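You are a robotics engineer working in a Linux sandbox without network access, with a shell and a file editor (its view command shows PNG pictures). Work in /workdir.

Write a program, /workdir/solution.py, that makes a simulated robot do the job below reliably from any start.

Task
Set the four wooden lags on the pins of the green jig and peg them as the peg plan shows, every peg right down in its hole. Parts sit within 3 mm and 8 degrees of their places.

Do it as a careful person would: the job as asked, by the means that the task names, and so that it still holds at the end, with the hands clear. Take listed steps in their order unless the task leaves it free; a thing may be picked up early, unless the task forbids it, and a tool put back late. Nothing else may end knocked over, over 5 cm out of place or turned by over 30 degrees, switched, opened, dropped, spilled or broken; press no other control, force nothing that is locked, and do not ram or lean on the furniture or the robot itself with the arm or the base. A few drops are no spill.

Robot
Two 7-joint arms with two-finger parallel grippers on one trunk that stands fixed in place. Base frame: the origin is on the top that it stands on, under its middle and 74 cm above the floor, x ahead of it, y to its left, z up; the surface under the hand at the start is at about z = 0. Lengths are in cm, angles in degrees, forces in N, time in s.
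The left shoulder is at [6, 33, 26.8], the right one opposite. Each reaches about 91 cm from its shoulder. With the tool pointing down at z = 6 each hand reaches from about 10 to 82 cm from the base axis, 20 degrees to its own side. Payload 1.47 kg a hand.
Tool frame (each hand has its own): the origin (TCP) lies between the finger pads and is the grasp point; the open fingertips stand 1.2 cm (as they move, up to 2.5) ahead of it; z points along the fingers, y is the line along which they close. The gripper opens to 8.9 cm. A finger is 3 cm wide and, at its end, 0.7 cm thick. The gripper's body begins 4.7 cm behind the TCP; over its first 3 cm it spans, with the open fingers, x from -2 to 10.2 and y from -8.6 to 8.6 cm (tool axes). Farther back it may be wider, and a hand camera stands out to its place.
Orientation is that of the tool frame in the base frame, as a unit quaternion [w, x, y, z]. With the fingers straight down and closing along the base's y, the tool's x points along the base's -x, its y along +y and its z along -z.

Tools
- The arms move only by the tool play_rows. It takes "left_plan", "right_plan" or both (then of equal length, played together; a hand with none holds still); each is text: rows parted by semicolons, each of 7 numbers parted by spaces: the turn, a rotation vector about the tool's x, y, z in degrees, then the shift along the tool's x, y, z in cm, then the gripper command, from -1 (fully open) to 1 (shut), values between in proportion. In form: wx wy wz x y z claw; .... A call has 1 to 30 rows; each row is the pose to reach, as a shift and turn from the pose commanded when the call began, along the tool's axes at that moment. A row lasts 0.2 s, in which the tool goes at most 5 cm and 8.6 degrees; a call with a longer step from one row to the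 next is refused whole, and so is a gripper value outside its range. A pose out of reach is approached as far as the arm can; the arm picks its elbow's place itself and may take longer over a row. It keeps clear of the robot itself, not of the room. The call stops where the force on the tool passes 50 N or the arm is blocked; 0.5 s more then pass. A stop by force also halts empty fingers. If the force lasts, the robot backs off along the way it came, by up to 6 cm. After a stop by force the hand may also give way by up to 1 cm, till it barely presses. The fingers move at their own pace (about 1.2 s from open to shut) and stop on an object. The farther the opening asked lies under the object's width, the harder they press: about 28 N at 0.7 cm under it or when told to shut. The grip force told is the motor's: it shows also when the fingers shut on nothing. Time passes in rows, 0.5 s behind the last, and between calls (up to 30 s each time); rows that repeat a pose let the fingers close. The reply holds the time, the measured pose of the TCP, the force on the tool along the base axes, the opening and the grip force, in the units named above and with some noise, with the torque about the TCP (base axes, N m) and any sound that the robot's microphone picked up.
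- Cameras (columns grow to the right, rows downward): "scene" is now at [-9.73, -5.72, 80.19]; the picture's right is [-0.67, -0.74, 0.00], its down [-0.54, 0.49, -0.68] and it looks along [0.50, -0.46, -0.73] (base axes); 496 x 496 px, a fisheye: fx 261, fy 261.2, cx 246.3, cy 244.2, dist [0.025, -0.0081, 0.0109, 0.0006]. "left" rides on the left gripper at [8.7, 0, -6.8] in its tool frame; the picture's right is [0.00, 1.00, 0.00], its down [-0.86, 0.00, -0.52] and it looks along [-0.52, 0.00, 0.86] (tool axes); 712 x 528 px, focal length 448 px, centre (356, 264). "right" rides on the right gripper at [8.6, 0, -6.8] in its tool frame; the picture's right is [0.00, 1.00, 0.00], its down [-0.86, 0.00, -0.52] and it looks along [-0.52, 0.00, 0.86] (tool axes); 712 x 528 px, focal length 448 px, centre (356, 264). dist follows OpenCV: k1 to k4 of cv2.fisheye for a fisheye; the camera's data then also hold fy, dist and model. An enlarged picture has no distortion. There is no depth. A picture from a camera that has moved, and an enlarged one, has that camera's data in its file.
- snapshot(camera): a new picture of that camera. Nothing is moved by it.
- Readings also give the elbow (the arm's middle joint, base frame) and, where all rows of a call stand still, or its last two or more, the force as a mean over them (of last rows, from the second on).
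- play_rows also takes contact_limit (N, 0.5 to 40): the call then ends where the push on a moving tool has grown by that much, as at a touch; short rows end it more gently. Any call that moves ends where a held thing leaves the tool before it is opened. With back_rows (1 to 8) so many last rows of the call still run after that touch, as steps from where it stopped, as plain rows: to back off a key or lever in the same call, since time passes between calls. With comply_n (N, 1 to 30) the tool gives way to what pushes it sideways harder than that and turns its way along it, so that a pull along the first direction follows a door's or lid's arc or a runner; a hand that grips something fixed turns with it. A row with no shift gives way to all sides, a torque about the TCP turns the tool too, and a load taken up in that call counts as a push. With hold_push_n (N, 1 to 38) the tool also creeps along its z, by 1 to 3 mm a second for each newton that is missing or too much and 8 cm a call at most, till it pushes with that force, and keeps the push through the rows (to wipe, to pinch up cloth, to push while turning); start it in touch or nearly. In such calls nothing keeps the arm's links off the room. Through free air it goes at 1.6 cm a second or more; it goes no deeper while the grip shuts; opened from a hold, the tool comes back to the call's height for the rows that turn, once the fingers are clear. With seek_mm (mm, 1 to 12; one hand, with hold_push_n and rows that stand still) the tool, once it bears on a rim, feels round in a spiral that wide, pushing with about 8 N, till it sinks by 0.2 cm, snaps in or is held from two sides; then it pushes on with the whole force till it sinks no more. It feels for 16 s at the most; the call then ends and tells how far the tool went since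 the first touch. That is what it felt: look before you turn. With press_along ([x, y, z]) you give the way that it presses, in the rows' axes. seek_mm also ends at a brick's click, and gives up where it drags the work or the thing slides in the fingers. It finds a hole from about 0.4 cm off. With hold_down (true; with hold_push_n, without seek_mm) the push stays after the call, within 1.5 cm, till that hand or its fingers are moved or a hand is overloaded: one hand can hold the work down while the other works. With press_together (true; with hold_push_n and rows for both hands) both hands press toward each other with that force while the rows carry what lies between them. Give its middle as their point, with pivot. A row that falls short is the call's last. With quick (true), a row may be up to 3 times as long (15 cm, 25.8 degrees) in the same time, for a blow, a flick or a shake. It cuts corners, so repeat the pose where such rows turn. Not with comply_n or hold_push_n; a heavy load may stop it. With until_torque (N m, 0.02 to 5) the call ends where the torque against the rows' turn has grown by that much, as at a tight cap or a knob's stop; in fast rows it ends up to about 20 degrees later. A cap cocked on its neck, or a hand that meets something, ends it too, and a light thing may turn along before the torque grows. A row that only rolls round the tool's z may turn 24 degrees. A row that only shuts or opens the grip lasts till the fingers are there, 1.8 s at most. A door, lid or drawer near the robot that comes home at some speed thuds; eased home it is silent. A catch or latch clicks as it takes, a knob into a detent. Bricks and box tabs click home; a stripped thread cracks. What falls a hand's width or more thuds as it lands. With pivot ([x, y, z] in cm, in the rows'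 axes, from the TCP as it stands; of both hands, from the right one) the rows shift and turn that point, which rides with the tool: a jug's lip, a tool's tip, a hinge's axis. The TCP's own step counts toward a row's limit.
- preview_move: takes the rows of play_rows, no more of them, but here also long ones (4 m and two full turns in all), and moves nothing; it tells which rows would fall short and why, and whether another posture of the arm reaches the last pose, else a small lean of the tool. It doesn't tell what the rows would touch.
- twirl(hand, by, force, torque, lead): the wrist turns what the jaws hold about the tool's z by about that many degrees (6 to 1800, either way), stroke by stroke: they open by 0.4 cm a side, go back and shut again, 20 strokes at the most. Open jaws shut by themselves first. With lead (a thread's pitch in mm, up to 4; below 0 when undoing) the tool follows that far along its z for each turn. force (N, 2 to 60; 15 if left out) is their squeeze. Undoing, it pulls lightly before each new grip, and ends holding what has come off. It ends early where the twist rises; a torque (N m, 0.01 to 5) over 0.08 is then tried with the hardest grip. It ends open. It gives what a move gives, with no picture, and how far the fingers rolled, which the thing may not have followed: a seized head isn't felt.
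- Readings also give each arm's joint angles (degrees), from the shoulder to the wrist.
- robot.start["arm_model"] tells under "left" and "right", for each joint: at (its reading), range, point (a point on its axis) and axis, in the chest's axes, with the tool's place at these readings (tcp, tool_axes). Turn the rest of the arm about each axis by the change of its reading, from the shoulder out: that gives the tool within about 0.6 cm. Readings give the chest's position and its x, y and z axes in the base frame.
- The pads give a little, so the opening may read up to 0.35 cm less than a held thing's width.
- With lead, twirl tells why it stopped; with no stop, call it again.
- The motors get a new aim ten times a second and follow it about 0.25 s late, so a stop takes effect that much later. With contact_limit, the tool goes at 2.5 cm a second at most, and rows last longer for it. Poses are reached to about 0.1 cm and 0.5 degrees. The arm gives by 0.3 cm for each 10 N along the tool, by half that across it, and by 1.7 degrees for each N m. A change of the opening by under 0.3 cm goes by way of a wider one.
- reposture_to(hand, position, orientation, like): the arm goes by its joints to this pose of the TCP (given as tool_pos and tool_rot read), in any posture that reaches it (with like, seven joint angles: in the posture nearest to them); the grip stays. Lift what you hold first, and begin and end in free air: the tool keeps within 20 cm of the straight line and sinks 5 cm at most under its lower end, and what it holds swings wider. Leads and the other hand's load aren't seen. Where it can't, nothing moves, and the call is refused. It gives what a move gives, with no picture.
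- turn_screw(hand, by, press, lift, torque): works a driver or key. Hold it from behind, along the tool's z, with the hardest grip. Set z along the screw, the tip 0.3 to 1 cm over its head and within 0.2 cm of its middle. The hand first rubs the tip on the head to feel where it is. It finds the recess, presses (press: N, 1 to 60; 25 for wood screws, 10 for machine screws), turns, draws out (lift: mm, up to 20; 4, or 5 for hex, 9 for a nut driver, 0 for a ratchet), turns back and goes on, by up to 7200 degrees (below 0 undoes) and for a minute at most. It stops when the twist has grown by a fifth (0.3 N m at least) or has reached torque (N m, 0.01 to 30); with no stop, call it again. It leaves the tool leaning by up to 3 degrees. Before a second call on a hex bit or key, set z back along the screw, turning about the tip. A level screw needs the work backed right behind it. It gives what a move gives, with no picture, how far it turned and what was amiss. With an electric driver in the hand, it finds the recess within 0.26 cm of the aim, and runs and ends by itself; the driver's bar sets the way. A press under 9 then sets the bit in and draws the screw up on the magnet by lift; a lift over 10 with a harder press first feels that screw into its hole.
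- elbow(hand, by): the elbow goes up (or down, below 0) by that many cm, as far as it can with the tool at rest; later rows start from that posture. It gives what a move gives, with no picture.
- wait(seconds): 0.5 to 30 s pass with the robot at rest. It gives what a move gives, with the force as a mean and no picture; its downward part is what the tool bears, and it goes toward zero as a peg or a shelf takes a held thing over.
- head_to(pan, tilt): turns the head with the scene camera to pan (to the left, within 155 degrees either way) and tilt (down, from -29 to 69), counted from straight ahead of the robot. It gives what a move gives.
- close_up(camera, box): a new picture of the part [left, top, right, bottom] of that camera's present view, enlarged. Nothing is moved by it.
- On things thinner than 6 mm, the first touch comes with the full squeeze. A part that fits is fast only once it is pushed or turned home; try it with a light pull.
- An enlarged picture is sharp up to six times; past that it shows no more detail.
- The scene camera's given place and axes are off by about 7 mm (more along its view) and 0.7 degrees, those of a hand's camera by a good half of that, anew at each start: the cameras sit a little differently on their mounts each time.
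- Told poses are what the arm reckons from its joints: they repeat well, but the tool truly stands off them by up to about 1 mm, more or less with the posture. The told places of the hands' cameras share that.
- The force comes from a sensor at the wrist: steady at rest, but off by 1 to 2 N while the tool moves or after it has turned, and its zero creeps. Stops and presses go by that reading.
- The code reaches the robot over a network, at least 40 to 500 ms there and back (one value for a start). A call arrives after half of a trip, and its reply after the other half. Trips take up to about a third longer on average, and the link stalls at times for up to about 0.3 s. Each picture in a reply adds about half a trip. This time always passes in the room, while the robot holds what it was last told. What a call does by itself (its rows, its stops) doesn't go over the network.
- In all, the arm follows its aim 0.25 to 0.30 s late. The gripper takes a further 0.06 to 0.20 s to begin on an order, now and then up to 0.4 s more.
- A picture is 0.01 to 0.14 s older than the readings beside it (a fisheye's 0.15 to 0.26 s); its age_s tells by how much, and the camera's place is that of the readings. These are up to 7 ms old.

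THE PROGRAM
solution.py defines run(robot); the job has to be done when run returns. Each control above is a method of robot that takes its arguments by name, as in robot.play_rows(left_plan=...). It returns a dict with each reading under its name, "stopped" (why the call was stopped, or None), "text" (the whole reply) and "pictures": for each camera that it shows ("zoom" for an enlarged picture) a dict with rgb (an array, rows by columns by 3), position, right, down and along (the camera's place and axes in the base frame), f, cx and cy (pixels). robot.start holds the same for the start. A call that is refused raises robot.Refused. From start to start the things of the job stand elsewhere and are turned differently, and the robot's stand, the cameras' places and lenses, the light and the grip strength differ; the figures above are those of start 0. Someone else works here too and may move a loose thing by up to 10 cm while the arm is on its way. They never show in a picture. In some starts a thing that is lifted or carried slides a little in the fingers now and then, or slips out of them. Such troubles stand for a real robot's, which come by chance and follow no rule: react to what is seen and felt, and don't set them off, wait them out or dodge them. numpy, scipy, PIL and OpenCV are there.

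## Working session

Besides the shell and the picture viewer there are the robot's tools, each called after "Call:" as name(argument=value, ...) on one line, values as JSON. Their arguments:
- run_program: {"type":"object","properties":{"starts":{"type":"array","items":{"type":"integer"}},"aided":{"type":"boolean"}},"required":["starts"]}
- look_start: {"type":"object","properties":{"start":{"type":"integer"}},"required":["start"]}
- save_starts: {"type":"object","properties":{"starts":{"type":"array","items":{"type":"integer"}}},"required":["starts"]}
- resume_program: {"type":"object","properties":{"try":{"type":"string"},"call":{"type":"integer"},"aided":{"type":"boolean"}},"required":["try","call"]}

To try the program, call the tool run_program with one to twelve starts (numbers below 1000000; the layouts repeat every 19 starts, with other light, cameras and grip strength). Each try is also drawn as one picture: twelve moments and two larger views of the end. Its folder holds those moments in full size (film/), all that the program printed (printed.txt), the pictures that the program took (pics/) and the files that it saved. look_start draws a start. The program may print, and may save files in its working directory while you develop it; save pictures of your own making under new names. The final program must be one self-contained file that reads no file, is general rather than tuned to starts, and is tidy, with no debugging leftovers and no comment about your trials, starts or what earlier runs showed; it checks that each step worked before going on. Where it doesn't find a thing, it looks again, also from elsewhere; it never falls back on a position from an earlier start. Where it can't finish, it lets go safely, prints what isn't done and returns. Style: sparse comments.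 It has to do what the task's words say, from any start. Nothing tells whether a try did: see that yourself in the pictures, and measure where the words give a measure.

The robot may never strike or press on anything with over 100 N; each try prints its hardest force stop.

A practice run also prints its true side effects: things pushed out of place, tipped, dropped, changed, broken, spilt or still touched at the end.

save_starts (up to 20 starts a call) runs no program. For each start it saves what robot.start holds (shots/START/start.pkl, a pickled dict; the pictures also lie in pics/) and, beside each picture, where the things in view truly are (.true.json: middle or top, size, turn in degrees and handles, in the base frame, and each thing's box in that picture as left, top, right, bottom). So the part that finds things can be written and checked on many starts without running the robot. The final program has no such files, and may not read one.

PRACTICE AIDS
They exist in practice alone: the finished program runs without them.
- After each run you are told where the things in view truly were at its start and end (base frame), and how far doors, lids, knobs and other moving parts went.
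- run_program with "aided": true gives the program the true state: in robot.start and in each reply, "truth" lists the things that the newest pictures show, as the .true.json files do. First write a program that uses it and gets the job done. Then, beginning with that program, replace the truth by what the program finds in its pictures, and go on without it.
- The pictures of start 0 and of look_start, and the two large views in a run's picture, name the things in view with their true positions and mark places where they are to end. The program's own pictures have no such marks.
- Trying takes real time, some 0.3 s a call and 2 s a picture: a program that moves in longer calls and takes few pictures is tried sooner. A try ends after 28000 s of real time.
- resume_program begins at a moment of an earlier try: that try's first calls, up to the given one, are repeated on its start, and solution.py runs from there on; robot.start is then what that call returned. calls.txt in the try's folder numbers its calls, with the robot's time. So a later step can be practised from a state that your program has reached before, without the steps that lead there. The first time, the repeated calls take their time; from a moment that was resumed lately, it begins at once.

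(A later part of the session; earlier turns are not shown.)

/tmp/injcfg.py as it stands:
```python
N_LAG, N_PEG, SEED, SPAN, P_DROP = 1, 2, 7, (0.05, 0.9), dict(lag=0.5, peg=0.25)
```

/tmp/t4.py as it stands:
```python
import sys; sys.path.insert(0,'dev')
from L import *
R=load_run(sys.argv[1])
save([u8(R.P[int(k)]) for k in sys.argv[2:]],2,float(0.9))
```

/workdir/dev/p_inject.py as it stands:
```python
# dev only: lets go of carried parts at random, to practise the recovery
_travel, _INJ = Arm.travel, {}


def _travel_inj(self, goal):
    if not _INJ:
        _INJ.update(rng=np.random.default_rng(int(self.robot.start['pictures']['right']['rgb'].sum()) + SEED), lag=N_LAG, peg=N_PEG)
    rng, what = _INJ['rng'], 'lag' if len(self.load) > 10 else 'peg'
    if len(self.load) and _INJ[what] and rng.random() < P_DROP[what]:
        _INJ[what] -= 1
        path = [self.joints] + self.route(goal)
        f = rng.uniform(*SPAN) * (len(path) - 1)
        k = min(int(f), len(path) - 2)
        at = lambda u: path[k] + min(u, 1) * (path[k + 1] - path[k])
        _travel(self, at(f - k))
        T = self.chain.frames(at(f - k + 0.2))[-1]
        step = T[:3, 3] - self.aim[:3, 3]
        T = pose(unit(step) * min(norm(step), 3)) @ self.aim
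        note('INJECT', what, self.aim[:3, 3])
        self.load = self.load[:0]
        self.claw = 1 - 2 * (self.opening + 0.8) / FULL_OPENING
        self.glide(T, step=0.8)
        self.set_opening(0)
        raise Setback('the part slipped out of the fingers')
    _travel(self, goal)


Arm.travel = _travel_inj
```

```bash
cd /workdir && cat dev/src/b_arm.py dev/src/c_eye.py
```

```text
# The robot

LINK_BALLS = [
    [(0, 0, -8, 4.6), (0, -1, -3, 4.8), (0, -1.5, 0, 4.9), (0, 2, 0, 4.9)],
    [(0, 6, 0, 5.0), (0, 7, 5, 5.0), (0, 7, 10, 4.8), (0, 4, 13, 4.8), (0, 0, 13, 4.6), (0, 0, 18, 4.5)],
    [(0, 0, -6.3, 4.5), (2.5, 1, -2.8, 4.6), (5.25, 2, 0, 4.6), (5.25, -3, 0, 4.6)],
    [(0, -7.5, 0, 4.6), (-4, -7.5, 3.5, 4.2), (-7.75, -6.5, 7.5, 4.4), (-7.75, -1, 10, 4.6), (-7.75, 0, 14, 4.3)],
    [(0, 0, -16, 4.3), (0, -1.5, -11.5, 4.3), (0, -4.5, -6, 3.8), (0, -4.5, 0, 4.0)],
    [(0, 0.5, 0, 4.0), (-4, 0, 0, 4.0), (-7.6, 0, -1, 4.4), (-7.6, 0, 3, 4.2), (-7.6, 0, 7, 4.2)]]
DRAWN_IN = (-30, 0, 135, 0, 75)
POLE_BALLS = np.vstack([[(0, 0, 2, 4.6), (3, 0, 10, 3.4), (-2, 0, 10, 3.4), (-14, 0, 78, 9)],
                        np.linspace((-1, 0, 12, 2.2), (-16, 0, 75, 2.2), 16)])
PLUG_BALL = (-0.7, -32.7, 4.5, 3.3)
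TRUNK_BALLS = np.vstack([POLE_BALLS, PLUG_BALL])


def finger_points(opening, side):
    """Points on the edges of one finger, in the tool frame."""
    pad = side * opening / 2
    faces = [pad, pad + side * 0.8]
    return np.vstack([grid(np.linspace(-1.25, 1.25, 6), faces, [2.5]),
                      grid([-1.5, 1.5], faces, [2.25, 1.6, 1, 0.3, -1.6]),
                      grid([-1.5, 0, 1.5], [pad + side * 1.6], [0.3]),
                      grid([-1.5, 1.5], [pad + side * 2.3], [-1.8])])


def finger_retreat(opening):
    """How far the fingertips draw back as the gripper opens."""
    return 1.3 * (opening / FULL_OPENING) ** 2.6


@functools.lru_cache
def hand_balls(opening):
    knuckle = 5.0 + 0.39 * opening
    edges = [finger_points(opening, 1), finger_points(opening, -1),
             grid([-0.8, 0.8], [-knuckle, knuckle], [-4, -6]), grid([-2, 2], [-5.2, -2, 2, 5.2], [-4.7]),
             grid([-5.6], [-1.7, 0, 1.7], [-7.5, -10, -12.3]), grid([-2.5, 2.5], [-5.3, 5.3], [-9, -13])]
    return np.vstack([balls_at(np.vstack(edges)), [(8.5, 0, -6.8, 2.0), (6, 0, -9.5, 1.2), (0, 0, -12.5, 4.0)]])


class Chain:
    """Kinematics of one arm."""
    AXES = (2, 1, 2, 1, 2, 1, 2)

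    def __init__(self, start, hand):
        model = start['arm_model'][hand]
        self.signs = np.where(np.array(self.AXES) == 2, np.sign(model['axis'][0][2]), 1.0)
        self.limits = np.array(model['range'])
        points = np.array(model['point'] + [model['tcp']]) + start['chest position']
        R, self.steps = np.eye(3), [points[0]]
        for k, axis in enumerate(self.AXES):
            R = R @ turn(axis, self.signs[k] * model['at'][k])
            self.steps.append(R.T @ (points[k + 1] - points[k]))
        self.tool = pose(self.steps[7], Rotation.from_matrix(R.T @ np.array(model['tool_axes']).T).as_matrix())
        self.shoulder = points[0]

    def frames(self, joints):
        """The poses of the seven links and of the tool."""
        angles = np.asarray(joints) * self.signs
        T, frames = np.eye(4), []
        for k, axis in enumerate(self.AXES):
            step = np.broadcast_to(pose(self.steps[k]), angles.shape[:-1] + (4, 4)).copy()
            step[..., :3, :3] = turn(axis, angles[..., k])
            T = T @ step
            frames.append(T)
        return frames + [T @ self.tool]

    def postures(self, T):
        """Elbow-up postures that reach a tool pose, one for each angle of the last joint."""
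        q7 = np.arange(-172, 172.1, 2.0)
        upper, fore = self.steps[2] + self.steps[3], self.steps[4]
        flange = T @ inv(self.tool)
        R6 = flange[:3, :3] @ turn(2, -q7)
        wrist = flange[:3, 3] - R6 @ self.steps[6] - self.shoulder
        w6 = np.einsum('nji,nj->ni', R6, wrist)
        found = []
        with np.errstate(invalid='ignore'):
            bend = np.arccos(((wrist ** 2).sum(1) - upper @ upper - fore @ fore) / (2 * norm(upper) * norm(fore)))
            q4 = np.degrees(bend + np.arctan2(upper[0], upper[2]) - np.arctan2(fore[0], fore[2]))
            w4 = turn(1, -q4) @ upper + fore
            spread = np.arccos(w4[:, 2] / np.hypot(w6[:, 0], w6[:, 2]))
            for side in (1, -1):
                q6 = wrap(np.degrees(side * spread - np.arctan2(w6[:, 0], w6[:, 2])))
                w5 = np.einsum('nij,nj->ni', turn(1, q6), w6)
                q5 = wrap(np.degrees(np.arctan2(w4[:, 1], w4[:, 0]) - np.arctan2(w5[:, 1], w5[:, 0])))
                R3 = R6 @ turn(1, -q6) @ turn(2, -q5) @ turn(1, -q4)
                q1, q2, q3 = np.degrees([np.arctan2(R3[:, 1, 2], R3[:, 0, 2]), np.arccos(R3[:, 2, 2]),
                                         np.arctan2(R3[:, 2, 1], -R3[:, 2, 0])])
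                found += [np.c_[q1, q2, q3, q4, q5, q6, q7], np.c_[wrap(q1 + 180), -q2, wrap(q3 + 180), q4, q5, q6, q7]]
        q = np.vstack(found) * self.signs
        return q[self.allows(q)]

    def allows(self, q):
        inside = ((q > self.limits[:, 0] + 2.5) & (q < self.limits[:, 1] - 2.5)).all(1)
        return inside & (abs(q[:, 2]) < 95) & (abs(q[:, 4]) < 110) & (q[:, 5] > 12) & (q[:, 5] < 128)


class Arm:
    """The right arm: where it is free to go, and its moves."""

    def __init__(self, robot):
        self.robot, self.reading = robot, robot.start
        self.chain, self.left = Chain(robot.start, 'right'), Chain(robot.start, 'left')
        self.column = stump(pose(self.chain.shoulder), (0, 0), 4.9, 22)
        self.stands = [self.column, stump(self.column.frame, (0, 0), 6.4, 7.3),
                       stump(pose(self.left.shoulder), (0, 0), 6.4, 22), stump(level(-16, 18), (10, 22), 0, 22)]
        self.fixed_balls = TRUNK_BALLS
        self.tall_things = []
        self.floor, self.far_edge = 27.0, 52.0
        self.load, self.refused = np.zeros((0, 4)), np.zeros((0, 7))
        self.aim, self.claw = self.measured(), -1.0
        self.random = np.random.default_rng(0)

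    @property
    def joints(self):
        return np.array(self.reading['right_joint angles'])

    @property
    def opening(self):
        return self.reading['right_opening']

    def measured(self, hand='right'):
        axes = Rotation.from_quat(np.roll(self.reading[hand + '_tool_rot'], -1)).as_matrix()
        return pose(self.reading[hand + '_tool_pos'], axes)

    def clearance(self, joints, opening, load=(), travelling=False):
        """Room to spare, for each posture, toward the robot itself and toward tall things."""
        frames = self.chain.frames(joints)
        links = [carry(frame, balls) for frame, balls in zip(frames, LINK_BALLS)]
        hand = carry(frames[-1], hand_balls(opening))
        inner, limbs = np.concatenate(links[:2], 1), np.concatenate(links[1:], 1)
        outer = np.concatenate([links[4][:, 2:], links[5], hand], 1)
        whole = np.concatenate([limbs, hand], 1)
        bulk = whole if travelling else np.concatenate([limbs, hand[:, hand_balls(opening)[:, 2] < 0]], 1)
        gaps = [block_gap(outer, self.stands) - BODY_MARGIN, ball_gap(outer, inner) - BODY_MARGIN,
                ball_gap(whole, self.near_balls(whole)) - BODY_MARGIN, block_gap(bulk, self.tall_things) - 1,
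                lowest(limbs) - 8, self.far_edge - (whole[..., 0] + whole[..., 3]).max(1),
                abs(joints[:, None] - self.refused).max(2).min(1, initial=99) / 4 - 2]
        if travelling:
            gaps.append(lowest(hand) - self.floor)
        if len(load):
            held = carry(frames[-1], load)
            gaps += [block_gap(held, [self.column] + self.tall_things) - 1, lowest(held) - self.floor,
                     ball_gap(held, self.fixed_balls) - 1, ball_gap(held, inner) - 1]
        return np.min(gaps, axis=0)

    def near_balls(self, balls):
        low, high = balls[..., :3].min((0, 1)), balls[..., :3].max((0, 1))
        centres = self.fixed_balls[:, :3]
        away = norm(centres - np.clip(centres, low, high), axis=1) - self.fixed_balls[:, 3]
        return self.fixed_balls[away <= max(9, away.min())]

    def best_posture(self, T, opening, like=None):
        """The cost and the joint angles of the easiest clear posture for a pose, or infinity and None."""
        q = self.chain.postures(T)
        cost = (abs(q[:, 2]) / 60 + np.maximum(q[:, 3] - 168, 0) ** 2 / 30 + np.maximum(abs(q[:, 6]) - 160, 0) / 12
                + np.maximum(abs(q[:, 1]) - 55, 0) / 20 + np.maximum(30 - q[:, 5], 0) / 15)
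        if like is not None:
            cost = cost + abs(q - like).max(1, initial=0) / 15
        order = np.argsort(cost)
        for batch in (order[:3], order[3::2]):
            if len(batch):
                room = self.clearance(q[batch], opening)
                total = np.where(room > 0, cost[batch] + 2 * np.maximum(1.2 - room, 0), np.inf)
                if np.isfinite(total.min()):
                    return total.min(), q[batch][total.argmin()]
        return np.inf, None

    def route(self, goal):
        """Postures that lead to the goal by clear, straight joint moves; none if no way is found."""
        ends = np.array([self.joints, goal])
        slack = np.minimum(self.clearance(ends, self.opening, self.load, True) - 0.1, 0)

        def clear(q):
            nearness = np.clip(1.3 - abs(q[:, None] - ends).max(2) / 20, 0, 1)
            return self.clearance(q, self.opening, self.load, True) >= (slack * nearness).min(1)

        def passable(a, b):
            line = np.linspace(a, b, int(abs(a - b).max() / 2.5) + 3)
            return clear(line[1::5]).all() and clear(line).all()

        if passable(*ends):
            return [goal]
        nodes = [*ends, *(np.r_[q[0], DRAWN_IN, q[6]] for q in ends)]
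        for q, (out, rise) in itertools.product(ends, [(0, 3), (3, 1), (3, 6), (0, 12), (6, 14)]):
            T = self.chain.frames(q)[-1]
            outward = unit((T[:3, 3] - self.chain.shoulder) * [1, 1, 0])
            _, freer = self.best_posture(pose(out * outward + rise * UP) @ T, self.opening, q)
            nodes += [] if freer is None else [freer]
        pairs = np.array(nodes)[self.random.integers(len(nodes), size=(2, 300))]
        share = np.clip(self.random.random((300, 1)) + self.random.normal(0, 0.2, (300, 7)), 0, 1)
        extra = pairs[0] + share * (pairs[1] - pairs[0]) + self.random.normal(0, 8, (300, 7))
        extra = extra[self.chain.allows(extra)]
        nodes = np.vstack([nodes, extra[clear(extra)][:50]])
        steps = nodes[:, None] - nodes
        costs = abs(steps).max(2) + 0.4 * norm(steps, axis=2) + 35
        checked = set()
        for _ in range(600):
            length, before = dijkstra(costs, indices=0, return_predecessors=True)
            if np.isinf(length[1]):
                break
            path = [1]
            while path[0]:
                path.insert(0, before[path[0]])
            for a, b in zip(path, path[1:]):
                if (a, b) not in checked and not passable(nodes[a], nodes[b]):
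                    costs[a, b] = costs[b, a] = np.inf
                    break
                checked.add((a, b))
            else:
                return list(nodes[path[1:]])
        return []

    def travel(self, goal):
        """Follows a route; a hop that is refused is halved, and the end of a short one is shunned from then on."""
        hops = self.route(goal) or self.route(goal)
        if not hops:
            raise NoWay('found no clear way')
        while hops:
            T = self.chain.frames(hops[0])[-1]
            quaternion = np.roll(Rotation.from_matrix(T[:3, :3]).as_quat(), 1)
            try:
                self.reading = self.robot.reposture_to(hand='right', position=T[:3, 3].tolist(),
                                                       orientation=quaternion.tolist(), like=hops[0].tolist())
            except self.robot.Refused:
                if abs(hops[0] - self.joints).max() < 30:
                    self.refused = np.vstack([self.refused, hops[0]])
                    raise NoWay('the way was refused') from None
                hops.insert(0, (hops[0] + self.joints) / 2)
            else:
                hops.pop(0)
                self.arrive(T)

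    def arrive(self, T, may_stop=False):
        """Notes the pose now commanded and checks that the move and the load came through."""
        off = untwist(inv(T) @ self.measured())
        error = max(norm(off[:3]), norm(off[3:]) / 4)
        self.aim = self.measured() if error > 0.2 else T
        if len(self.load) and self.opening < 0.4:
            self.load = self.load[:0]
            raise Setback('the part slipped out of the fingers')
        if (error > 1.2 or self.reading['stopped']) and not may_stop:
            raise Setback(f"a move fell short ({self.reading['stopped'] or 'out of reach'})")

    @staticmethod
    def rows(start, poses, claw, step=3.0, rest=0):
        lines, last = [], np.zeros(6)
        for T in poses:
            v = untwist(inv(start) @ T)
            count = int(max(norm(v[:3] - last[:3]) / step, norm(v[3:] - last[3:]) / 6)) + 1
            lines += list(np.linspace(last, v, count + 1)[1:])
            last = v
        return ';'.join(' '.join(f'{x:.3f}' for x in (*v[3:], *v[:3], claw)) for v in lines + [last] * rest)

    def glide(self, *poses, step=2.0):
        self.reading = self.robot.play_rows(right_plan=self.rows(self.aim, poses, self.claw, step))
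        self.arrive(poses[-1])

    def feel(self, T, force):
        """Goes straight toward a pose till something pushes back; returns how much of the way is left."""
        way = T[:3, 3] - self.aim[:3, 3]
        plan = self.rows(self.aim, [T], self.claw, max(0.25, norm(way) / 12))
        self.reading = self.robot.play_rows(right_plan=plan, contact_limit=force)
        left = (T[:3, 3] - self.measured()[:3, 3]) @ unit(way)
        self.arrive(pose(-left * unit(way)) @ T if self.reading['stopped'] else T, may_stop=True)
        return left

    def feel_round(self, force, width):
        """Bears down on a rim and feels round in a spiral till the held part sinks; False if it jams."""
        self.reading = self.robot.play_rows(right_plan=self.rows(self.aim, [self.aim], self.claw), hold_push_n=force,
                                            seek_mm=10 * width, press_along=(-self.aim[2, :3]).tolist())
        self.arrive(self.measured(), may_stop=True)
        return 'limit' not in (self.reading['stopped'] or '')

    def set_opening(self, width):
        claw = float(np.clip(1 - 2 * width / FULL_OPENING, -1, 1))
        if claw != self.claw:
            self.claw, self.reading = claw, self.robot.play_rows(right_plan=self.rows(self.aim, [self.aim], claw))

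    def release(self, width):
        self.load = self.load[:0]
        self.set_opening(width)

    def over(self, T, opening, load=()):
        """The pose above T from which the hand can travel."""
        low = lowest(carry(T, np.vstack([hand_balls(opening), *load])))
        return backed(T, max(self.floor + 0.5 - low, 0))

    def rise(self):
        top = self.over(self.aim, self.opening, self.load)
        if top[2, 3] - self.aim[2, 3] > 0.3:
            self.glide(top, step=1.2)

    def park_left(self):
        """Takes the left hand up and over to its own side."""
        start = self.measured('left')
        side = pose(self.left.shoulder + [27, 0, 25], start[:3, :3])
        way = [pose(UP * max(38 - start[2, 3], 1)) @ start, side]
        self.reading = self.robot.play_rows(left_plan=self.rows(start, way, -1, 4.5))
        frames = self.left.frames(self.reading['left_joint angles'])
        links = [carry(frame, balls) for frame, balls in zip(frames, LINK_BALLS)]
        self.fixed_balls = np.vstack([TRUNK_BALLS, *links, carry(frames[-1], [(0, 0, -7, 10.5)])])


# The hand camera

class Picture:
    """One picture of the hand camera, with the part that the fingers hide marked off."""

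    def __init__(self, eye, shot, reading):
        self.eye, self.rgb, opening = eye, np.asarray(shot['rgb'], np.float32), reading['right_opening']
        self.tool = pose(reading['right_tool_pos'], (camera_pose(shot) @ inv(eye.mount))[:3, :3])
        self.focal, self.centre = shot['f'], np.array([shot['cx'], shot['cy']]) - 0.5
        self.free = np.zeros(self.rgb.shape[:2], np.uint8)
        self.free[4:-4, 4:-4] = 1
        for side in (1, -1):
            finger = finger_points(opening, side) - UP * finger_retreat(opening)
            corners = self.pixels(place(self.tool, finger))
            self.hide(np.vstack([corners, corners + [side * 12, -8], corners + [side * 150, 300]]))

    def hide(self, corners):
        cv2.fillConvexPoly(self.free, cv2.convexHull(corners.round().astype(np.int32)), 0)

    def without(self, things):
        """A copy in which convex things, each given by its corners, are marked off too."""
        other = copy.copy(self)
        other.free = self.free.copy()
        for corners in things:
            other.hide(np.vstack([self.pixels(corners) + 2 * way[:2] for way in circle(4)]))
        return other

    @property
    def frame(self):
        return self.tool @ self.eye.mount @ self.eye.correction

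    def pixels(self, points, frame=None):
        local = place(inv(self.frame if frame is None else frame), points)
        return self.centre + self.focal * local[..., :2] / np.maximum(local[..., 2:], 0.5)

    def on_level(self, pixels, z):
        flat = (np.asarray(pixels, float) - self.centre) / self.focal
        rays = np.concatenate([flat, np.ones_like(flat[..., :1])], -1) @ self.frame[:3, :3].T
        return self.frame[:3, 3] + rays * (z - self.frame[2, 3]) / np.minimum(rays[..., 2:], -0.05)

    def scale(self, frame):
        return self.focal / norm(frame[:3, 3] - self.frame[:3, 3])

    def scale_at(self, z):
        return self.scale(pose(self.on_level(self.centre, z)))

    def sees(self, points):
        return sample(self.free, self.pixels(points)) > 0


def camera_pose(shot):
    axes = np.array([shot['right'], shot['down'], shot['along']]).T
    return pose(shot['position'], Rotation.from_matrix(axes).as_matrix())


def sample(image, pixels):
    count = pixels.size // 2
    spots = np.resize(np.r_[pixels.ravel(), 0, 0].astype(np.float32), (count // 512 + 1, 512, 2))
    values = cv2.remap(image, spots, None, cv2.INTER_LINEAR, borderMode=cv2.BORDER_REPLICATE)
    return values.reshape(-1, *image.shape[2:])[:count].reshape(pixels.shape[:-1] + image.shape[2:])


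class Eye:
    """The right hand's camera: its place on the hand, and where to hold it."""

    def __init__(self, robot, arm):
        self.robot, self.arm = robot, arm
        self.mount = inv(arm.measured()) @ camera_pose(robot.start['pictures']['right'])
        self.correction = np.eye(4)

    def snap(self):
        return Picture(self, self.robot.snapshot(camera='right')['pictures']['right'], self.arm.reading)

    def trim(self, picture, lag):
        """Betters the camera's place by a held lag, which lies midway between the pads; returns the lag's new pose."""
        off = place(inv(lag) @ picture.tool, 1.8 * UP)[1]
        before, nudge = picture.frame, pose(np.clip(off / 2, -0.06, 0.06) * lag[:3, 1])
        self.correction = self.correction @ inv(before) @ nudge @ before
        return nudge @ lag

    def viewpoint(self, target, away, heading):
        """The tool pose from which the camera looks back at a point, the picture's top toward the heading."""
        slant = Rotation.from_rotvec(unit(np.cross(UP, away)) * np.arccos(unit(away)[2])).as_matrix()
        return pose(target + away, slant @ turn(2, heading - 90) @ turn(0, 180)) @ inv(self.mount)

    def look(self, target, distance, bearing=0, slant=0, headings=range(0, 360, 20), blocks=()):
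        """Takes a picture of a point, from as near the given direction as the arm and a free sight allow."""
        arm, wanted = self.arm, direction(bearing, slant)
        ways = np.array([wanted] + [direction(b, s) for b in range(0, 360, 30) for s in (12, 24, 36)])
        sights = target + ways[:, None] * np.geomspace(1, distance, 12)[:, None]
        room = np.min([block.gap(sights) for block in [*blocks, *arm.stands, *arm.tall_things]], axis=(0, 2))
        costs = 9 * norm(ways - wanted, axis=1) + 8 * np.clip(0.6 - room, 0, 1.5)
        options = [(np.inf, None)]
        for k in np.argsort(costs):
            for heading in headings if costs[k] + 1.5 < options[0][0] else ():
                cost, q = arm.best_posture(self.viewpoint(target, distance * ways[k], heading), FULL_OPENING)
                if q is not None and arm.clearance(q[None], FULL_OPENING, travelling=True)[0] > 0:
                    options.append((costs[k] + cost + abs(q - arm.joints).max() / 90, q))
            options.sort(key=lambda option: option[0])
        for _, q in options[:-1][:3]:
            try:
                arm.travel(q)
            except NoWay:
                continue
            arm.set_opening(FULL_OPENING)
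            return self.snap()
        return None

    def views(self, *stops, **options):
        """Pictures from those of the stops that are in reach, each taken only when it is wanted."""
        return filter(None, (self.look(*stop, **options) for stop in stops))
```

```bash
cd /workdir && grep -n -E "INJECT|SETBACK|STOCK|MOVE" runs/034_start1008/notes.txt | cut -c1-170 | sed -n 1,110p
```

```text
22:[36s c19 p9] STOCK 0 l[ 11.2 -11.    0.7]t0 l[24.6 -4.2  0.7]t0 l[18.9 -6.2  0.7]t0 l[30.4 -5.8  0.7]t0 rack 13 undone 17
23:[36s c19 p9] MOVE lag [30.41 -5.81  0.7 ] -> 0 [ 16.71 -33.     2.3 ] cost 7.34 grip 5.40 [-7.46  0.    1.66] [ 53. -25.  13. 165. -13.  78. 160.]
37:[68s c37 p14] MOVE lag [24.55 -4.16  0.7 ] -> 1 [ 20.91 -33.     2.3 ] cost 3.33 grip 1.25 [-1.35  0.    1.56] [ 51. -20.   1. 167. -29.  77. 160.]
51:[92s c54 p19] MOVE lag [18.91 -6.17  0.7 ] -> 2 [ 25.11 -32.99   2.3 ] cost 2.27 grip 0.50 [-0.61  0.    1.71] [ 35. -31.  -2. 170. -32.  66. 144.]
65:[114s c71 p24] MOVE lag [ 11.18 -10.95   0.7 ] -> 3 [ 29.31 -32.99   2.3 ] cost 3.54 grip 0.65 [0.55 0.   1.56] [ 51. -50. -48. 169. -52.  66. 136.]
69:[126s c80 p26] INJECT lag [ 18.49 -14.92  12.58]
70:[129s c82 p26] SETBACK the part slipped out of the fingers
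91:[151s c95 p32] STOCK 0 l[ 17.9 -14.6   2.4]t9 rack 13 undone 14
92:[151s c95 p32] MOVE lag [ 17.93 -14.6    2.38] -> 3 [ 29.31 -32.99   2.3 ] cost 2.90 grip 1.40 [1.9 0.  1.7] [ 16. -32.  -1. 170. -31.  54. 126.]
106:[176s c113 p37] MOVE black peg [ 24.96 -50.51   2.15] -> (0, 4) [ 16.67 -35.26   3.35] cost 3.39 grip 1 [-1.06  0.    1.16] [-47. -23.  38. 160.  10.  81. 168.]
112:[195s c127 p40] MOVE black peg [ 20.96 -50.52   2.15] -> (0, 1) [ 16.67 -28.36   3.35] cost 2.09 grip 0 [-0.71  0.    1.21] [ 25. -32.  20. 167.  -2.  76. 160.]
115:[207s c135 p41] INJECT peg [ 23.61 -38.96  10.68]
116:[210s c137 p41] SETBACK the part slipped out of the fingers
205:[515s c261 p98] STOCK 1 rack 11 undone 12
206:[515s c261 p98] MOVE black peg [ 17.   -50.55   2.15] -> (0, 1) [ 16.64 -28.28   3.35] cost 2.75 grip 0 [-0.71  0.    1.21] [  25.  -32.  -22.  167.    0.   76. -160.
212:[538s c275 p101] MOVE red peg [ 28.98 -54.55   2.15] -> (0, 6) [ 16.63 -39.78   3.35] cost 1.10 grip 0 [-0.71  0.    1.21] [ -48.  -31.  -11.  167.    9.   75. -160.]
218:[557s c289 p104] MOVE black peg [ 13.01 -50.55   2.15] -> (0, 0) [ 16.65 -25.98   3.35] cost 2.75 grip 0 [-0.71  0.    1.21] [ 61. -33.   3. 169. -14.  76. 160.]
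224:[583s c304 p107] MOVE black peg [ 24.98 -54.55   2.15] -> (1, 2) [ 20.9  -30.68   3.35] cost 0.82 grip 0 [-0.71  0.    1.21] [ 37. -28.   0. 166. -18.  74. 158.]
230:[605s c319 p110] MOVE black peg [ 20.99 -54.54   2.15] -> (1, 5) [ 20.86 -37.58   3.35] cost 0.67 grip 0 [-0.71  0.    1.21] [ 10. -30.   4. 167. -19.  72. 154.]
236:[624s c333 p113] MOVE black peg [ 17.   -54.53   2.15] -> (1, 1) [ 20.91 -28.38   3.35] cost 1.23 grip 0 [-0.71  0.    1.21] [ 48. -32.   3. 169. -21.  72. 152.]
239:[636s c341 p114] INJECT peg [ 23.75 -45.63  10.72]
240:[638s c343 p114] SETBACK the part slipped out of the fingers
331:[926s c467 p171] STOCK 2 rack 5 undone 7
332:[926s c467 p171] MOVE black peg [ 13.01 -54.52   2.15] -> (1, 1) [ 20.95 -28.4    3.35] cost 3.47 grip 1 [-1.06  0.    1.16] [ 25. -17.  19. 159. -13.  75. 160.]
338:[957s c482 p174] MOVE black peg [ 20.99 -58.5    2.15] -> (2, 3) [ 25.16 -32.96   3.35] cost 0.76 grip 0 [-0.71  0.    1.21] [ 22. -19.   2. 160. -20.  70. 156.]
344:[976s c496 p177] MOVE black peg [ 24.97 -58.51   2.15] -> (2, 4) [ 25.16 -35.26   3.35] cost 0.85 grip 0 [-0.71  0.    1.21] [ 25. -30.   1. 168. -30.  67. 144.]
350:[994s c510 p180] MOVE black peg [ 17.01 -58.51   2.15] -> (2, 2) [ 25.16 -30.66   3.35] cost 1.16 grip 0 [-0.71  0.    1.21] [ 38. -28.   1. 167. -29.  68. 146.]
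356:[1015s c524 p183] MOVE black peg [ 13.01 -58.51   2.15] -> (3, 3) [ 29.31 -32.98   3.35] cost 1.04 grip 0 [-0.71  0.    1.21] [ 16. -11.   5. 153. -22.  69. 154.]
486:[1388s c719 p267] STOCK 1 b[ 23.  -38.7   2.9]t180 rack 0 undone 2
487:[1388s c719 p267] MOVE black peg [ 20.92 -28.4    3.35] -> in the rack [ 28.98 -50.51   2.15] cost 6.93 grip 0 [-0.71  0.    1.21] [ -58.  -18.   -3.  161.   43.   53
493:[1416s c733 p270] MOVE black peg [ 20.9  -30.73   3.35] -> in the rack [ 28.98 -54.51   2.15] cost 4.68 grip 0 [-0.71  0.    1.21] [ -56.   -3.   -7.  144.   32.   63
499:[1441s c747 p273] MOVE black peg [ 20.89 -37.63   3.35] -> in the rack [ 28.97 -58.51   2.15] cost 5.70 grip 0 [-0.71  0.    1.21] [ -64.   -4.   -4.  146.   40.   57
505:[1467s c761 p276] MOVE lag [ 20.88 -33.02   2.3 ] -> None [ 24.01 -11.53   0.7 ] cost 7.21 grip 2.25 [-2.96  0.    1.66] [  24.    9.    7.  132.   20.   78. -160.]
590:[1955s c1005 p385] STOCK 2 l[ 21.8 -11.5   0.7]t0 rack 3 undone 6
591:[1955s c1005 p385] MOVE lag [ 21.76 -11.47   0.7 ] -> 1 [ 20.91 -33.     2.3 ] cost 4.19 grip 0.85 [-0.96  0.    1.66] [ 48. -31.  -1. 172. -29.  75. 154.]
605:[1984s c1023 p390] MOVE black peg [ 28.94 -50.6    2.15] -> (1, 2) [ 20.88 -30.7    3.35] cost 0.84 grip 0 [-0.71  0.    1.21] [ 38. -29.  -0. 166. -19.  74. 158.]
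611:[2003s c1037 p393] MOVE black peg [ 28.97 -54.48   2.15] -> (1, 1) [ 20.87 -28.4    3.35] cost 3.03 grip 1 [-1.06  0.    1.16] [ 26. -17.  19. 159. -13.  75. 160.]
617:[2022s c1051 p396] MOVE black peg [ 28.91 -58.61   2.15] -> (1, 5) [ 20.9  -37.6    3.35] cost 0.52 grip 0 [-0.71  0.    1.21] [ 11. -30.   3. 167. -20.  72. 154.]
764:[2454s c1265 p489] STOCK 1 b[ 23.  -38.8   3. ]t180 rack 0 undone 2
765:[2454s c1265 p489] MOVE black peg [ 20.93 -28.33   3.35] -> in the rack [ 29.   -50.51   2.15] cost 7.10 grip 1 [-1.06  0.    1.16] [-15. -11.   7. 156. -44.  61. 142
771:[2486s c1280 p492] MOVE black peg [ 20.9  -30.64   3.35] -> in the rack [ 29.   -54.51   2.15] cost 4.83 grip 0 [-0.71  0.    1.21] [-13.  -5.  -9. 147. -36.  62. 142
777:[2513s c1294 p495] MOVE black peg [ 20.96 -37.52   3.35] -> in the rack [ 25.   -50.51   2.15] cost 5.86 grip 0 [-0.71  0.    1.21] [-20. -19.   4. 161. -37.  59. 138
783:[2541s c1308 p498] MOVE lag [ 20.91 -32.95   2.3 ] -> None [20.01 -8.73  0.7 ] cost 8.04 grip 0.85 [-0.96  0.    1.66] [ 81. -24.   8. 170. -56.  49. 132.]
833:[2795s c1437 p556] STOCK 2 l[20.  -8.7  0.7]t0 rack 3 undone 6
834:[2795s c1437 p556] MOVE lag [19.98 -8.72  0.7 ] -> 1 [ 20.91 -33.     2.3 ] cost 3.65 grip 1.25 [-1.35  0.    1.56] [ -51.  -19.   -1.  167.   29.   77. -160.]
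848:[2821s c1455 p561] MOVE black peg [ 25.03 -50.46   2.15] -> (1, 2) [ 20.9  -30.69   3.35] cost 0.73 grip 0 [-0.71  0.    1.21] [ -17.  -28.   -2.  166.   17.   73. -1
854:[2841s c1469 p564] MOVE black peg [ 29.   -50.49   2.15] -> (1, 5) [ 20.89 -37.59   3.35] cost 0.50 grip 0 [-0.71  0.    1.21] [ -43.  -28.   -3.  166.   18.   73. -1
860:[2863s c1484 p567] MOVE black peg [ 29.   -54.46   2.15] -> (1, 1) [ 20.9  -28.39   3.35] cost 3.64 grip 1 [-1.06  0.    1.16] [ 26. -17.  19. 159. -13.  75. 160.]
1033:[3397s c1741 p675] STOCK 1 b[ 23.  -38.8   2.8]t0 rack 0 undone 2
1034:[3397s c1741 p675] MOVE black peg [ 22.99 -38.77   2.78] -> (3, 0) [ 29.26 -26.05   3.35] cost 6.80 grip 4 [-0.71  0.    1.71] [ -10.  -25.   -2.  165.   37.   61. -
1226:[3906s c2003 p792] STOCK 1 rack 0 undone 1
1369:[4298s c2194 p879] STOCK 1 rack 0 undone 1
1584:[4894s c2488 p1011] STOCK 1 rack 0 undone 1
```

```bash
cd /workdir && sed -n 240,331p runs/034_start1008/notes.txt | grep -v -E " gap | socket " | cut -c1-150
```

```text
[638s c343 p114] SETBACK the part slipped out of the fingers
[645s c349 p116] seat 0 0.67 0.11 0.16
[645s c349 p116] seat 1 0.80 0.12 0.14
[645s c349 p116] seat 2 0.92 0.16 0.20
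[645s c349 p116] seat 3 0.92 0.19 0.23
[650s c353 p118] rack 0.94
[650s c353 p118] examine [ 24.18 -46.69   0.6 ]
[664s c359 p121] peg 0.09 0.03 0.95240754 0.03 [ 26.59 -47.78   1.26] 64.09
[664s c359 p121] examine [ 25.63 -47.26   0.6 ]
[682s c365 p124] peg 0.09 0.04 0.9411688 0.03 [ 26.5  -47.65   0.93] 48.78
[682s c365 p124] examine [ 42.4  -54.37   0.6 ]
[682s c365 p124] examine [ 25.03 -60.37   2.4 ]
[706s c371 p127] peg 0.08 0.03 0.2562935 0.01 [ 26.44 -61.2    1.01] 50.24
[706s c371 p127] examine [ 28.97 -50.52   2.4 ]
[722s c377 p130] peg 0.07 0.01 0.0154829845 0.00 [ 30.45 -50.54   2.25] 95.42
[732s c383 p133] examine [ 22.3  -47.23   0.6 ]
[746s c389 p136] peg 0.11 0.04 0.93566626 0.04 [ 20.48 -46.52   0.25] 86.79
[754s c393 p138] examine [ 33.39 -37.93   1.4 ]
[767s c399 p141] peg 0.09 0.02 0.0 0.00 [ 32.6  -36.42   1.81] 87.82
[776s c403 p143] examine [ 62.76 -43.92   0.6 ]
[776s c403 p143] examine [ 66.47 -31.08   0.6 ]
[776s c403 p143] examine [ 63.3  -45.74   0.6 ]
[794s c405 p144] examine [ 13.94 -40.12   1.8 ]
[802s c412 p147] peg 0.08 0.03 0.07537283 0.00 [ 12.75 -39.48   1.66] 44.12
[802s c412 p147] examine [ 14.89 -42.73   2.4 ]
[813s c419 p150] peg 0.06 0.03 0.0003760797 0.00 [ 14.03 -41.06   2.79] 44.11
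[819s c421 p151] examine [ 11.96 -66.8    0.6 ]
[833s c429 p154] peg 0.13 0.06 0.9637806 0.06 [ 11.72 -66.38   1.83] 169.78
[833s c429 p154] examine [ 17.36 -47.68   0.6 ]
[852s c436 p157] peg 0.09 0.04 0.80954725 0.03 [ 16.94 -47.85   1.55] 136.37
[863s c442 p160] examine [-0.41 -4.75  0.6 ]
[863s c442 p160] examine [ 12.56 -28.45   0.6 ]
[863s c442 p160] examine [ 12.6  -25.47   0.8 ]
[890s c448 p163] peg 0.04 0.01 0.16433735 0.00 [ 11.04 -27.02   1.32] 62.63
[898s c452 p165] examine [42.18  9.94  0.6 ]
[910s c459 p168] peg 0.15 0.06 0.19758515 0.01 [42.32 10.52  0.71] 30.08
[910s c459 p168] examine [25.11  9.94  0.6 ]
[926s c467 p171] peg 0.13 0.04 0.20468377 0.01 [24.83  9.87  0.69] 34.46
[926s c467 p171] STOCK 2 rack 5 undone 7
```

```bash
cd /workdir && sed -n 116,205p runs/034_start1008/notes.txt | grep -v -E " socket " | cut -c1-150 | head -50
```

```text
[210s c137 p41] SETBACK the part slipped out of the fingers
[216s c143 p43] seat 0 0.87 0.14 0.18
[216s c143 p43] seat 1 0.96 0.15 0.19
[216s c143 p43] seat 2 0.97 0.18 0.22
[216s c143 p43] seat 3 0.97 0.18 0.24
[216s c143 p43] gap -4.20 -0.02 [ 18.81 -34.8    2.3 ]
[216s c143 p43] gap 0.00 -0.10 [ 23.01 -38.89   2.3 ]
[216s c143 p43] gap 4.20 -0.02 [ 27.21 -35.09   2.3 ]
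[220s c147 p45] rack 0.98
[220s c147 p45] examine [ 23.01 -38.89   1.8 ]
[236s c155 p48] peg 0.18 0.08 0.48445454 0.04 [ 22.95 -38.76   2.77] 1.98
[236s c155 p48] gap -4.20 -0.03 [ 18.81 -39.2    2.3 ]
[236s c155 p48] gap 0.00 -0.06 [ 23.   -24.79   2.3 ]
[236s c155 p48] gap 4.20 -0.11 [ 27.2  -24.79   2.3 ]
[236s c155 p48] examine [ 20.74 -46.47   0.6 ]
[254s c162 p51] peg 0.09 0.04 0.6506853 0.03 [ 19.95 -46.64   0.29] 85.97
[254s c162 p51] gap -4.20 -0.11 [ 18.8 -24.8   2.3]
[254s c162 p51] gap 0.00 -0.14 [ 23.   -25.09   2.3 ]
[254s c162 p51] gap 4.20 -0.04 [ 27.2  -25.89   2.3 ]
[254s c162 p51] examine [ 23.2  -46.35   0.6 ]
[271s c168 p54] peg 0.09 0.03 0.7153025 0.02 [ 21.33 -46.52   0.14] 81.32
[271s c168 p54] gap -4.20 0.00 [ 18.81 -41.2    2.3 ]
[271s c168 p54] gap 0.00 -0.06 [ 23.01 -38.49   2.3 ]
[271s c168 p54] gap 4.20 -0.02 [ 27.21 -31.59   2.3 ]
[271s c168 p54] examine [ 29.87 -46.13   0.6 ]
[289s c174 p57] peg 0.10 0.08 0.40415177 0.03 [ 30.06 -46.2    0.63] 71.49
[289s c174 p57] gap -4.20 -0.01 [ 18.81 -41.2    2.3 ]
[289s c174 p57] gap 0.00 0.00 [ 23.01 -41.19   2.3 ]
[289s c174 p57] gap 4.20 -0.01 [ 27.21 -35.69   2.3 ]
[289s c174 p57] examine [ 26.62 -47.65   0.6 ]
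[306s c180 p60] peg 0.09 0.02 0.7062451 0.01 [ 24.56 -47.82   1.63] 74.09
[306s c180 p60] gap -4.20 0.00 [ 18.81 -41.2    2.3 ]
[306s c180 p60] gap 0.00 0.00 [ 23.01 -41.19   2.3 ]
[306s c180 p60] gap 4.20 -0.05 [ 27.21 -40.39   2.3 ]
[306s c180 p60] examine [ 33.51 -43.76   0.6 ]
[324s c186 p63] peg 0.11 0.04 0.63838774 0.02 [ 33.79 -41.8    0.18] 85.20
[324s c186 p63] gap -4.20 0.00 [ 18.81 -41.2    2.3 ]
[324s c186 p63] gap 0.00 -0.12 [ 23.01 -37.79   2.3 ]
[324s c186 p63] gap 4.20 0.00 [ 27.21 -41.19   2.3 ]
[330s c188 p64] examine [ 25.7  -46.08   0.6 ]
[344s c194 p67] peg 0.08 0.01 0.6344865 0.01 [ 24.03 -46.51   0.25] 95.93
[344s c194 p67] gap -4.20 0.00 [ 18.81 -41.2    2.3 ]
[344s c194 p67] gap 0.00 -0.02 [ 23.01 -38.59   2.3 ]
[344s c194 p67] gap 4.20 -0.02 [ 27.21 -40.69   2.3 ]
[358s c204 p72] examine [ 33.41 -40.94   0.6 ]
[372s c210 p75] peg 0.10 0.03 0.3881441 0.01 [ 33.72 -41.45   0.25] 76.87
[372s c210 p75] gap -4.20 -0.01 [ 18.81 -39.8    2.3 ]
[372s c210 p75] gap 0.00 -0.02 [ 23.01 -36.69   2.3 ]
[372s c210 p75] gap 4.20 -0.07 [ 27.2  -25.49   2.3 ]
[379s c212 p76] examine [ 66.32 -29.06   0.6 ]
```

```bash
cd /workdir && python3 /tmp/t4.py 034_start1008 119 120 121 47
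```

```text
(no output)
```

View /workdir/v/a.png

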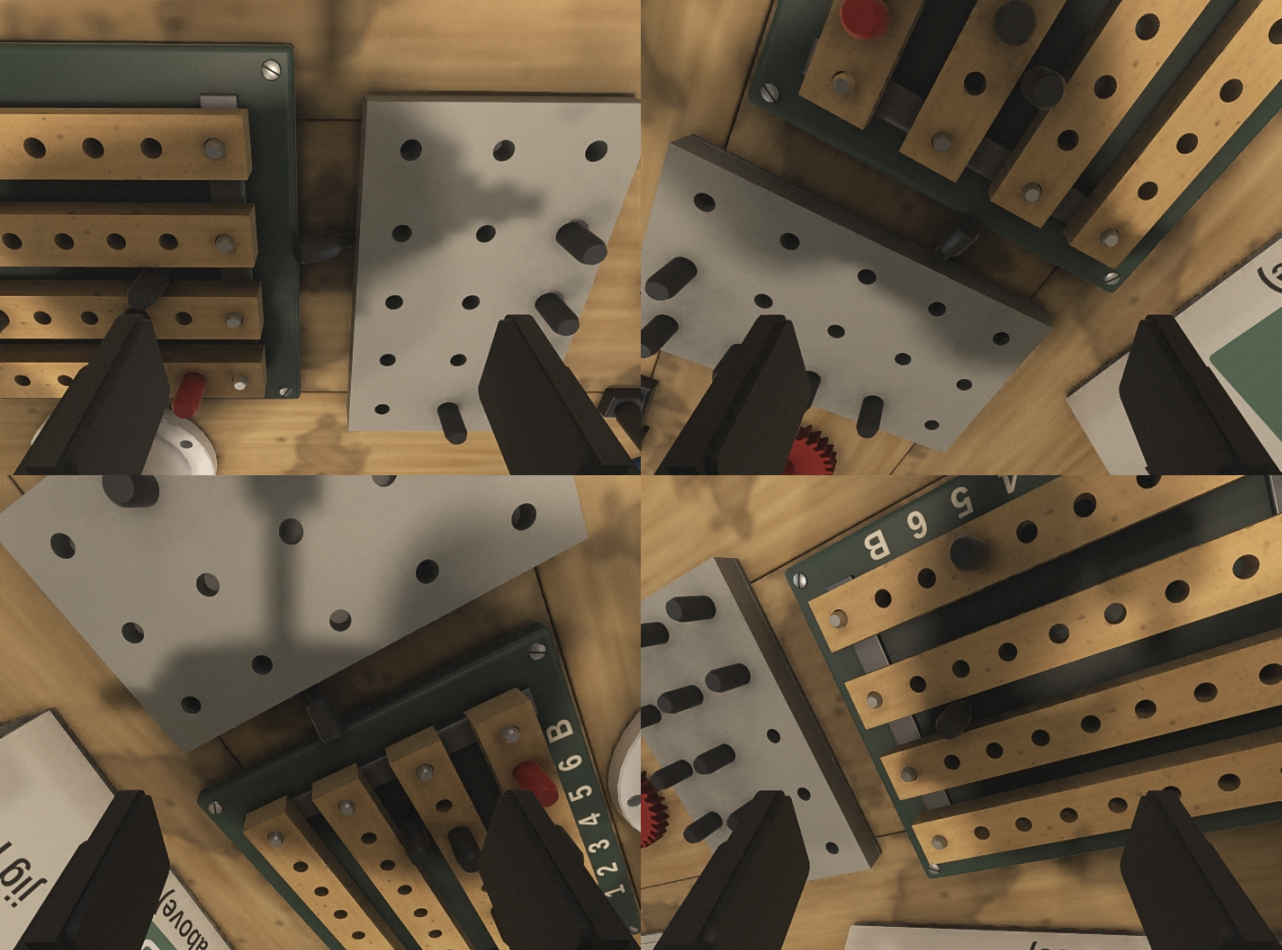

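```bash
cd /workdir && ls -t dev/*.py dev/*.sh dev/*.pkl 2>/dev/null | head -60; cat dev/t_lagmap.py | head -50; cat dev/build.py; cat dev/inj.sh; du -sh runs; df -h . | tail -1
```

```text
dev/lib.py
dev/final_033.py
dev/t_lagmc.py
dev/hook.py
dev/lags.pkl
dev/t_lagmap.py
dev/t_cal2.py
dev/t_cal.py
dev/final_027.py
dev/p_thorough.py
dev/p_ch2.py
dev/t_rack.py
dev/t_mg.py
dev/calls.py
dev/margins.py
dev/t_card.py
dev/t_col.py
dev/t_mc.py
dev/p_channel.py
dev/t_mk.py
dev/ev2.sh
dev/t_ch.py
dev/slips.py
dev/t_e.py
dev/sol_018.py
dev/t_sock.py
dev/t_plan.py
dev/t_a.py
dev/ev.sh
dev/ed.py
dev/t_d.py
dev/t_c.py
dev/t_b.py
dev/ex_016_start1.pkl
dev/ex.py
dev/ex_016_start2.pkl
dev/ex_016_start0.pkl
dev/ex_016_start5.pkl
dev/replay.py
dev/sol_016.py
dev/inj.sh
dev/p_inject.py
dev/sum.py
dev/t_peg2.py
dev/t_pegs.py
dev/t_lags.py
dev/p_drop.py
dev/p_seek.py
dev/L.py
dev/track.py
dev/t_find.py
dev/jigfit.py
dev/p_survey.py
dev/build.py
dev/ba.py
dev/drawarm2.py
dev/drawarm.py
dev/sph0.py
dev/probe_common.py
dev/show.py
import os; os.environ['OMP_NUM_THREADS']=os.environ['OPENBLAS_NUM_THREADS']='1'
import sys,glob,re,time; sys.path.insert(0,'/workdir/dev')
from L import *
from multiprocessing import Pool
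def setup(d,seated=3):
    R=load_run(d); N=open('/workdir/runs/'+d+'/notes.txt').read()
    job=Job(R.arm.robot); b=job.bench; arm=job.arm; job.eye=b.eye=R.eye
    arm.robot.play_rows=lambda **k: R.log[0]['out']; arm.park_left()
    m=re.search(r'calibrated (\S+) \[(.*?)\] (\S+)',N); jig=b.jig=level(*map(float,m[2].split()),0,float(m[3]))
    card=find_card(R.P[int(re.search(r' p(\d+)\] card',N)[1])]); 
    beyond_rack = [stump(jig @ level(0, -72), (40, 30), 0, 18), stump(jig @ level(25, -62), (15, 30), 0, CARD_TOP)]
    arm.tall_things = [card_wedge(card)] + beyond_rack
    arm.floor, arm.far_edge = TRAVEL_FLOOR, card[0, 3] + 5
    b.rack=jig@level(-2,-21.5); b.survey=[R.P[k] for k in (1,2,3)]
    b.others=find_footprints(b.survey, b.fixtures() + arm.stands + arm.tall_things[:1])
    for r in range(seated): b.parts.append(Part(LAG,b.socket(r),r))
    return job
if __name__=='__main__':
    job=setup('026_start136'); b=job.bench; arm=job.arm
    for fr in (level(4.1,-16.2,1.4,-94),level(2.3,-10.9,1.4,-96)):
        lag=Part(LAG,fr); b.parts.append(lag); cl=b.clutter(lag)+arm.tall_things
        t=time.time(); m=job.next_move(); print(time.time()-t, m and (m.cost,m.grip.cost,m.grip.hold[:3,3],m.down.part.place,m.up.joints))
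        for g in LAG.grips:
            if g.opening<3.5: continue
            ups=job.roomy([lag],g,g.opening,cl); r=job.reachable(ups,g,g.opening)
            if r: print(g.cost,g.hold[:3,3],round(tilt_of(g.hold)),[(round(u.cost,1),round(yaw_of(u.frame))) for u in r])
        b.parts.pop()
"""python3 dev/build.py [final] [extra files...]: lines holding only a note(...) call are dropped from the final build"""
import sys, glob, re
args=sys.argv[1:]
final='final' in args
extra=[a for a in args if a!='final']
parts=[open(f).read().rstrip('\n')+'\n' for f in sorted(glob.glob('/workdir/dev/src/*.py'))]
s='\n\n'.join(parts)
open('/workdir/dev/lib.py','w').write(s+'\n\ndef note(*a):\n    if VERBOSE: print(*a)\nVERBOSE=False\n')
if final:
    s=''.join(l for l in s.splitlines(True) if not re.match(r'\s*note\(',l))
else:
    s+=''.join('\n\n'+open(f).read() for f in extra)+open('/workdir/dev/hook.py').read()
open('/workdir/solution.py','w').write(s)
compile(s,'solution.py','exec')
print(len(s.splitlines()),'lines')
#!/bin/bash
# inj.sh N_LAG N_PEG SEED [lo hi]
echo "N_LAG, N_PEG, SEED, SPAN, P_DROP = $1, $2, $3, (${4:-0.05}, ${5:-0.9}), dict(lag=0.5, peg=0.25)" > /tmp/injcfg.py
python3 /workdir/dev/build.py /tmp/injcfg.py /workdir/dev/p_inject.py
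8.9G	runs
/dev/vda        252G   11G   71G  13% /
```

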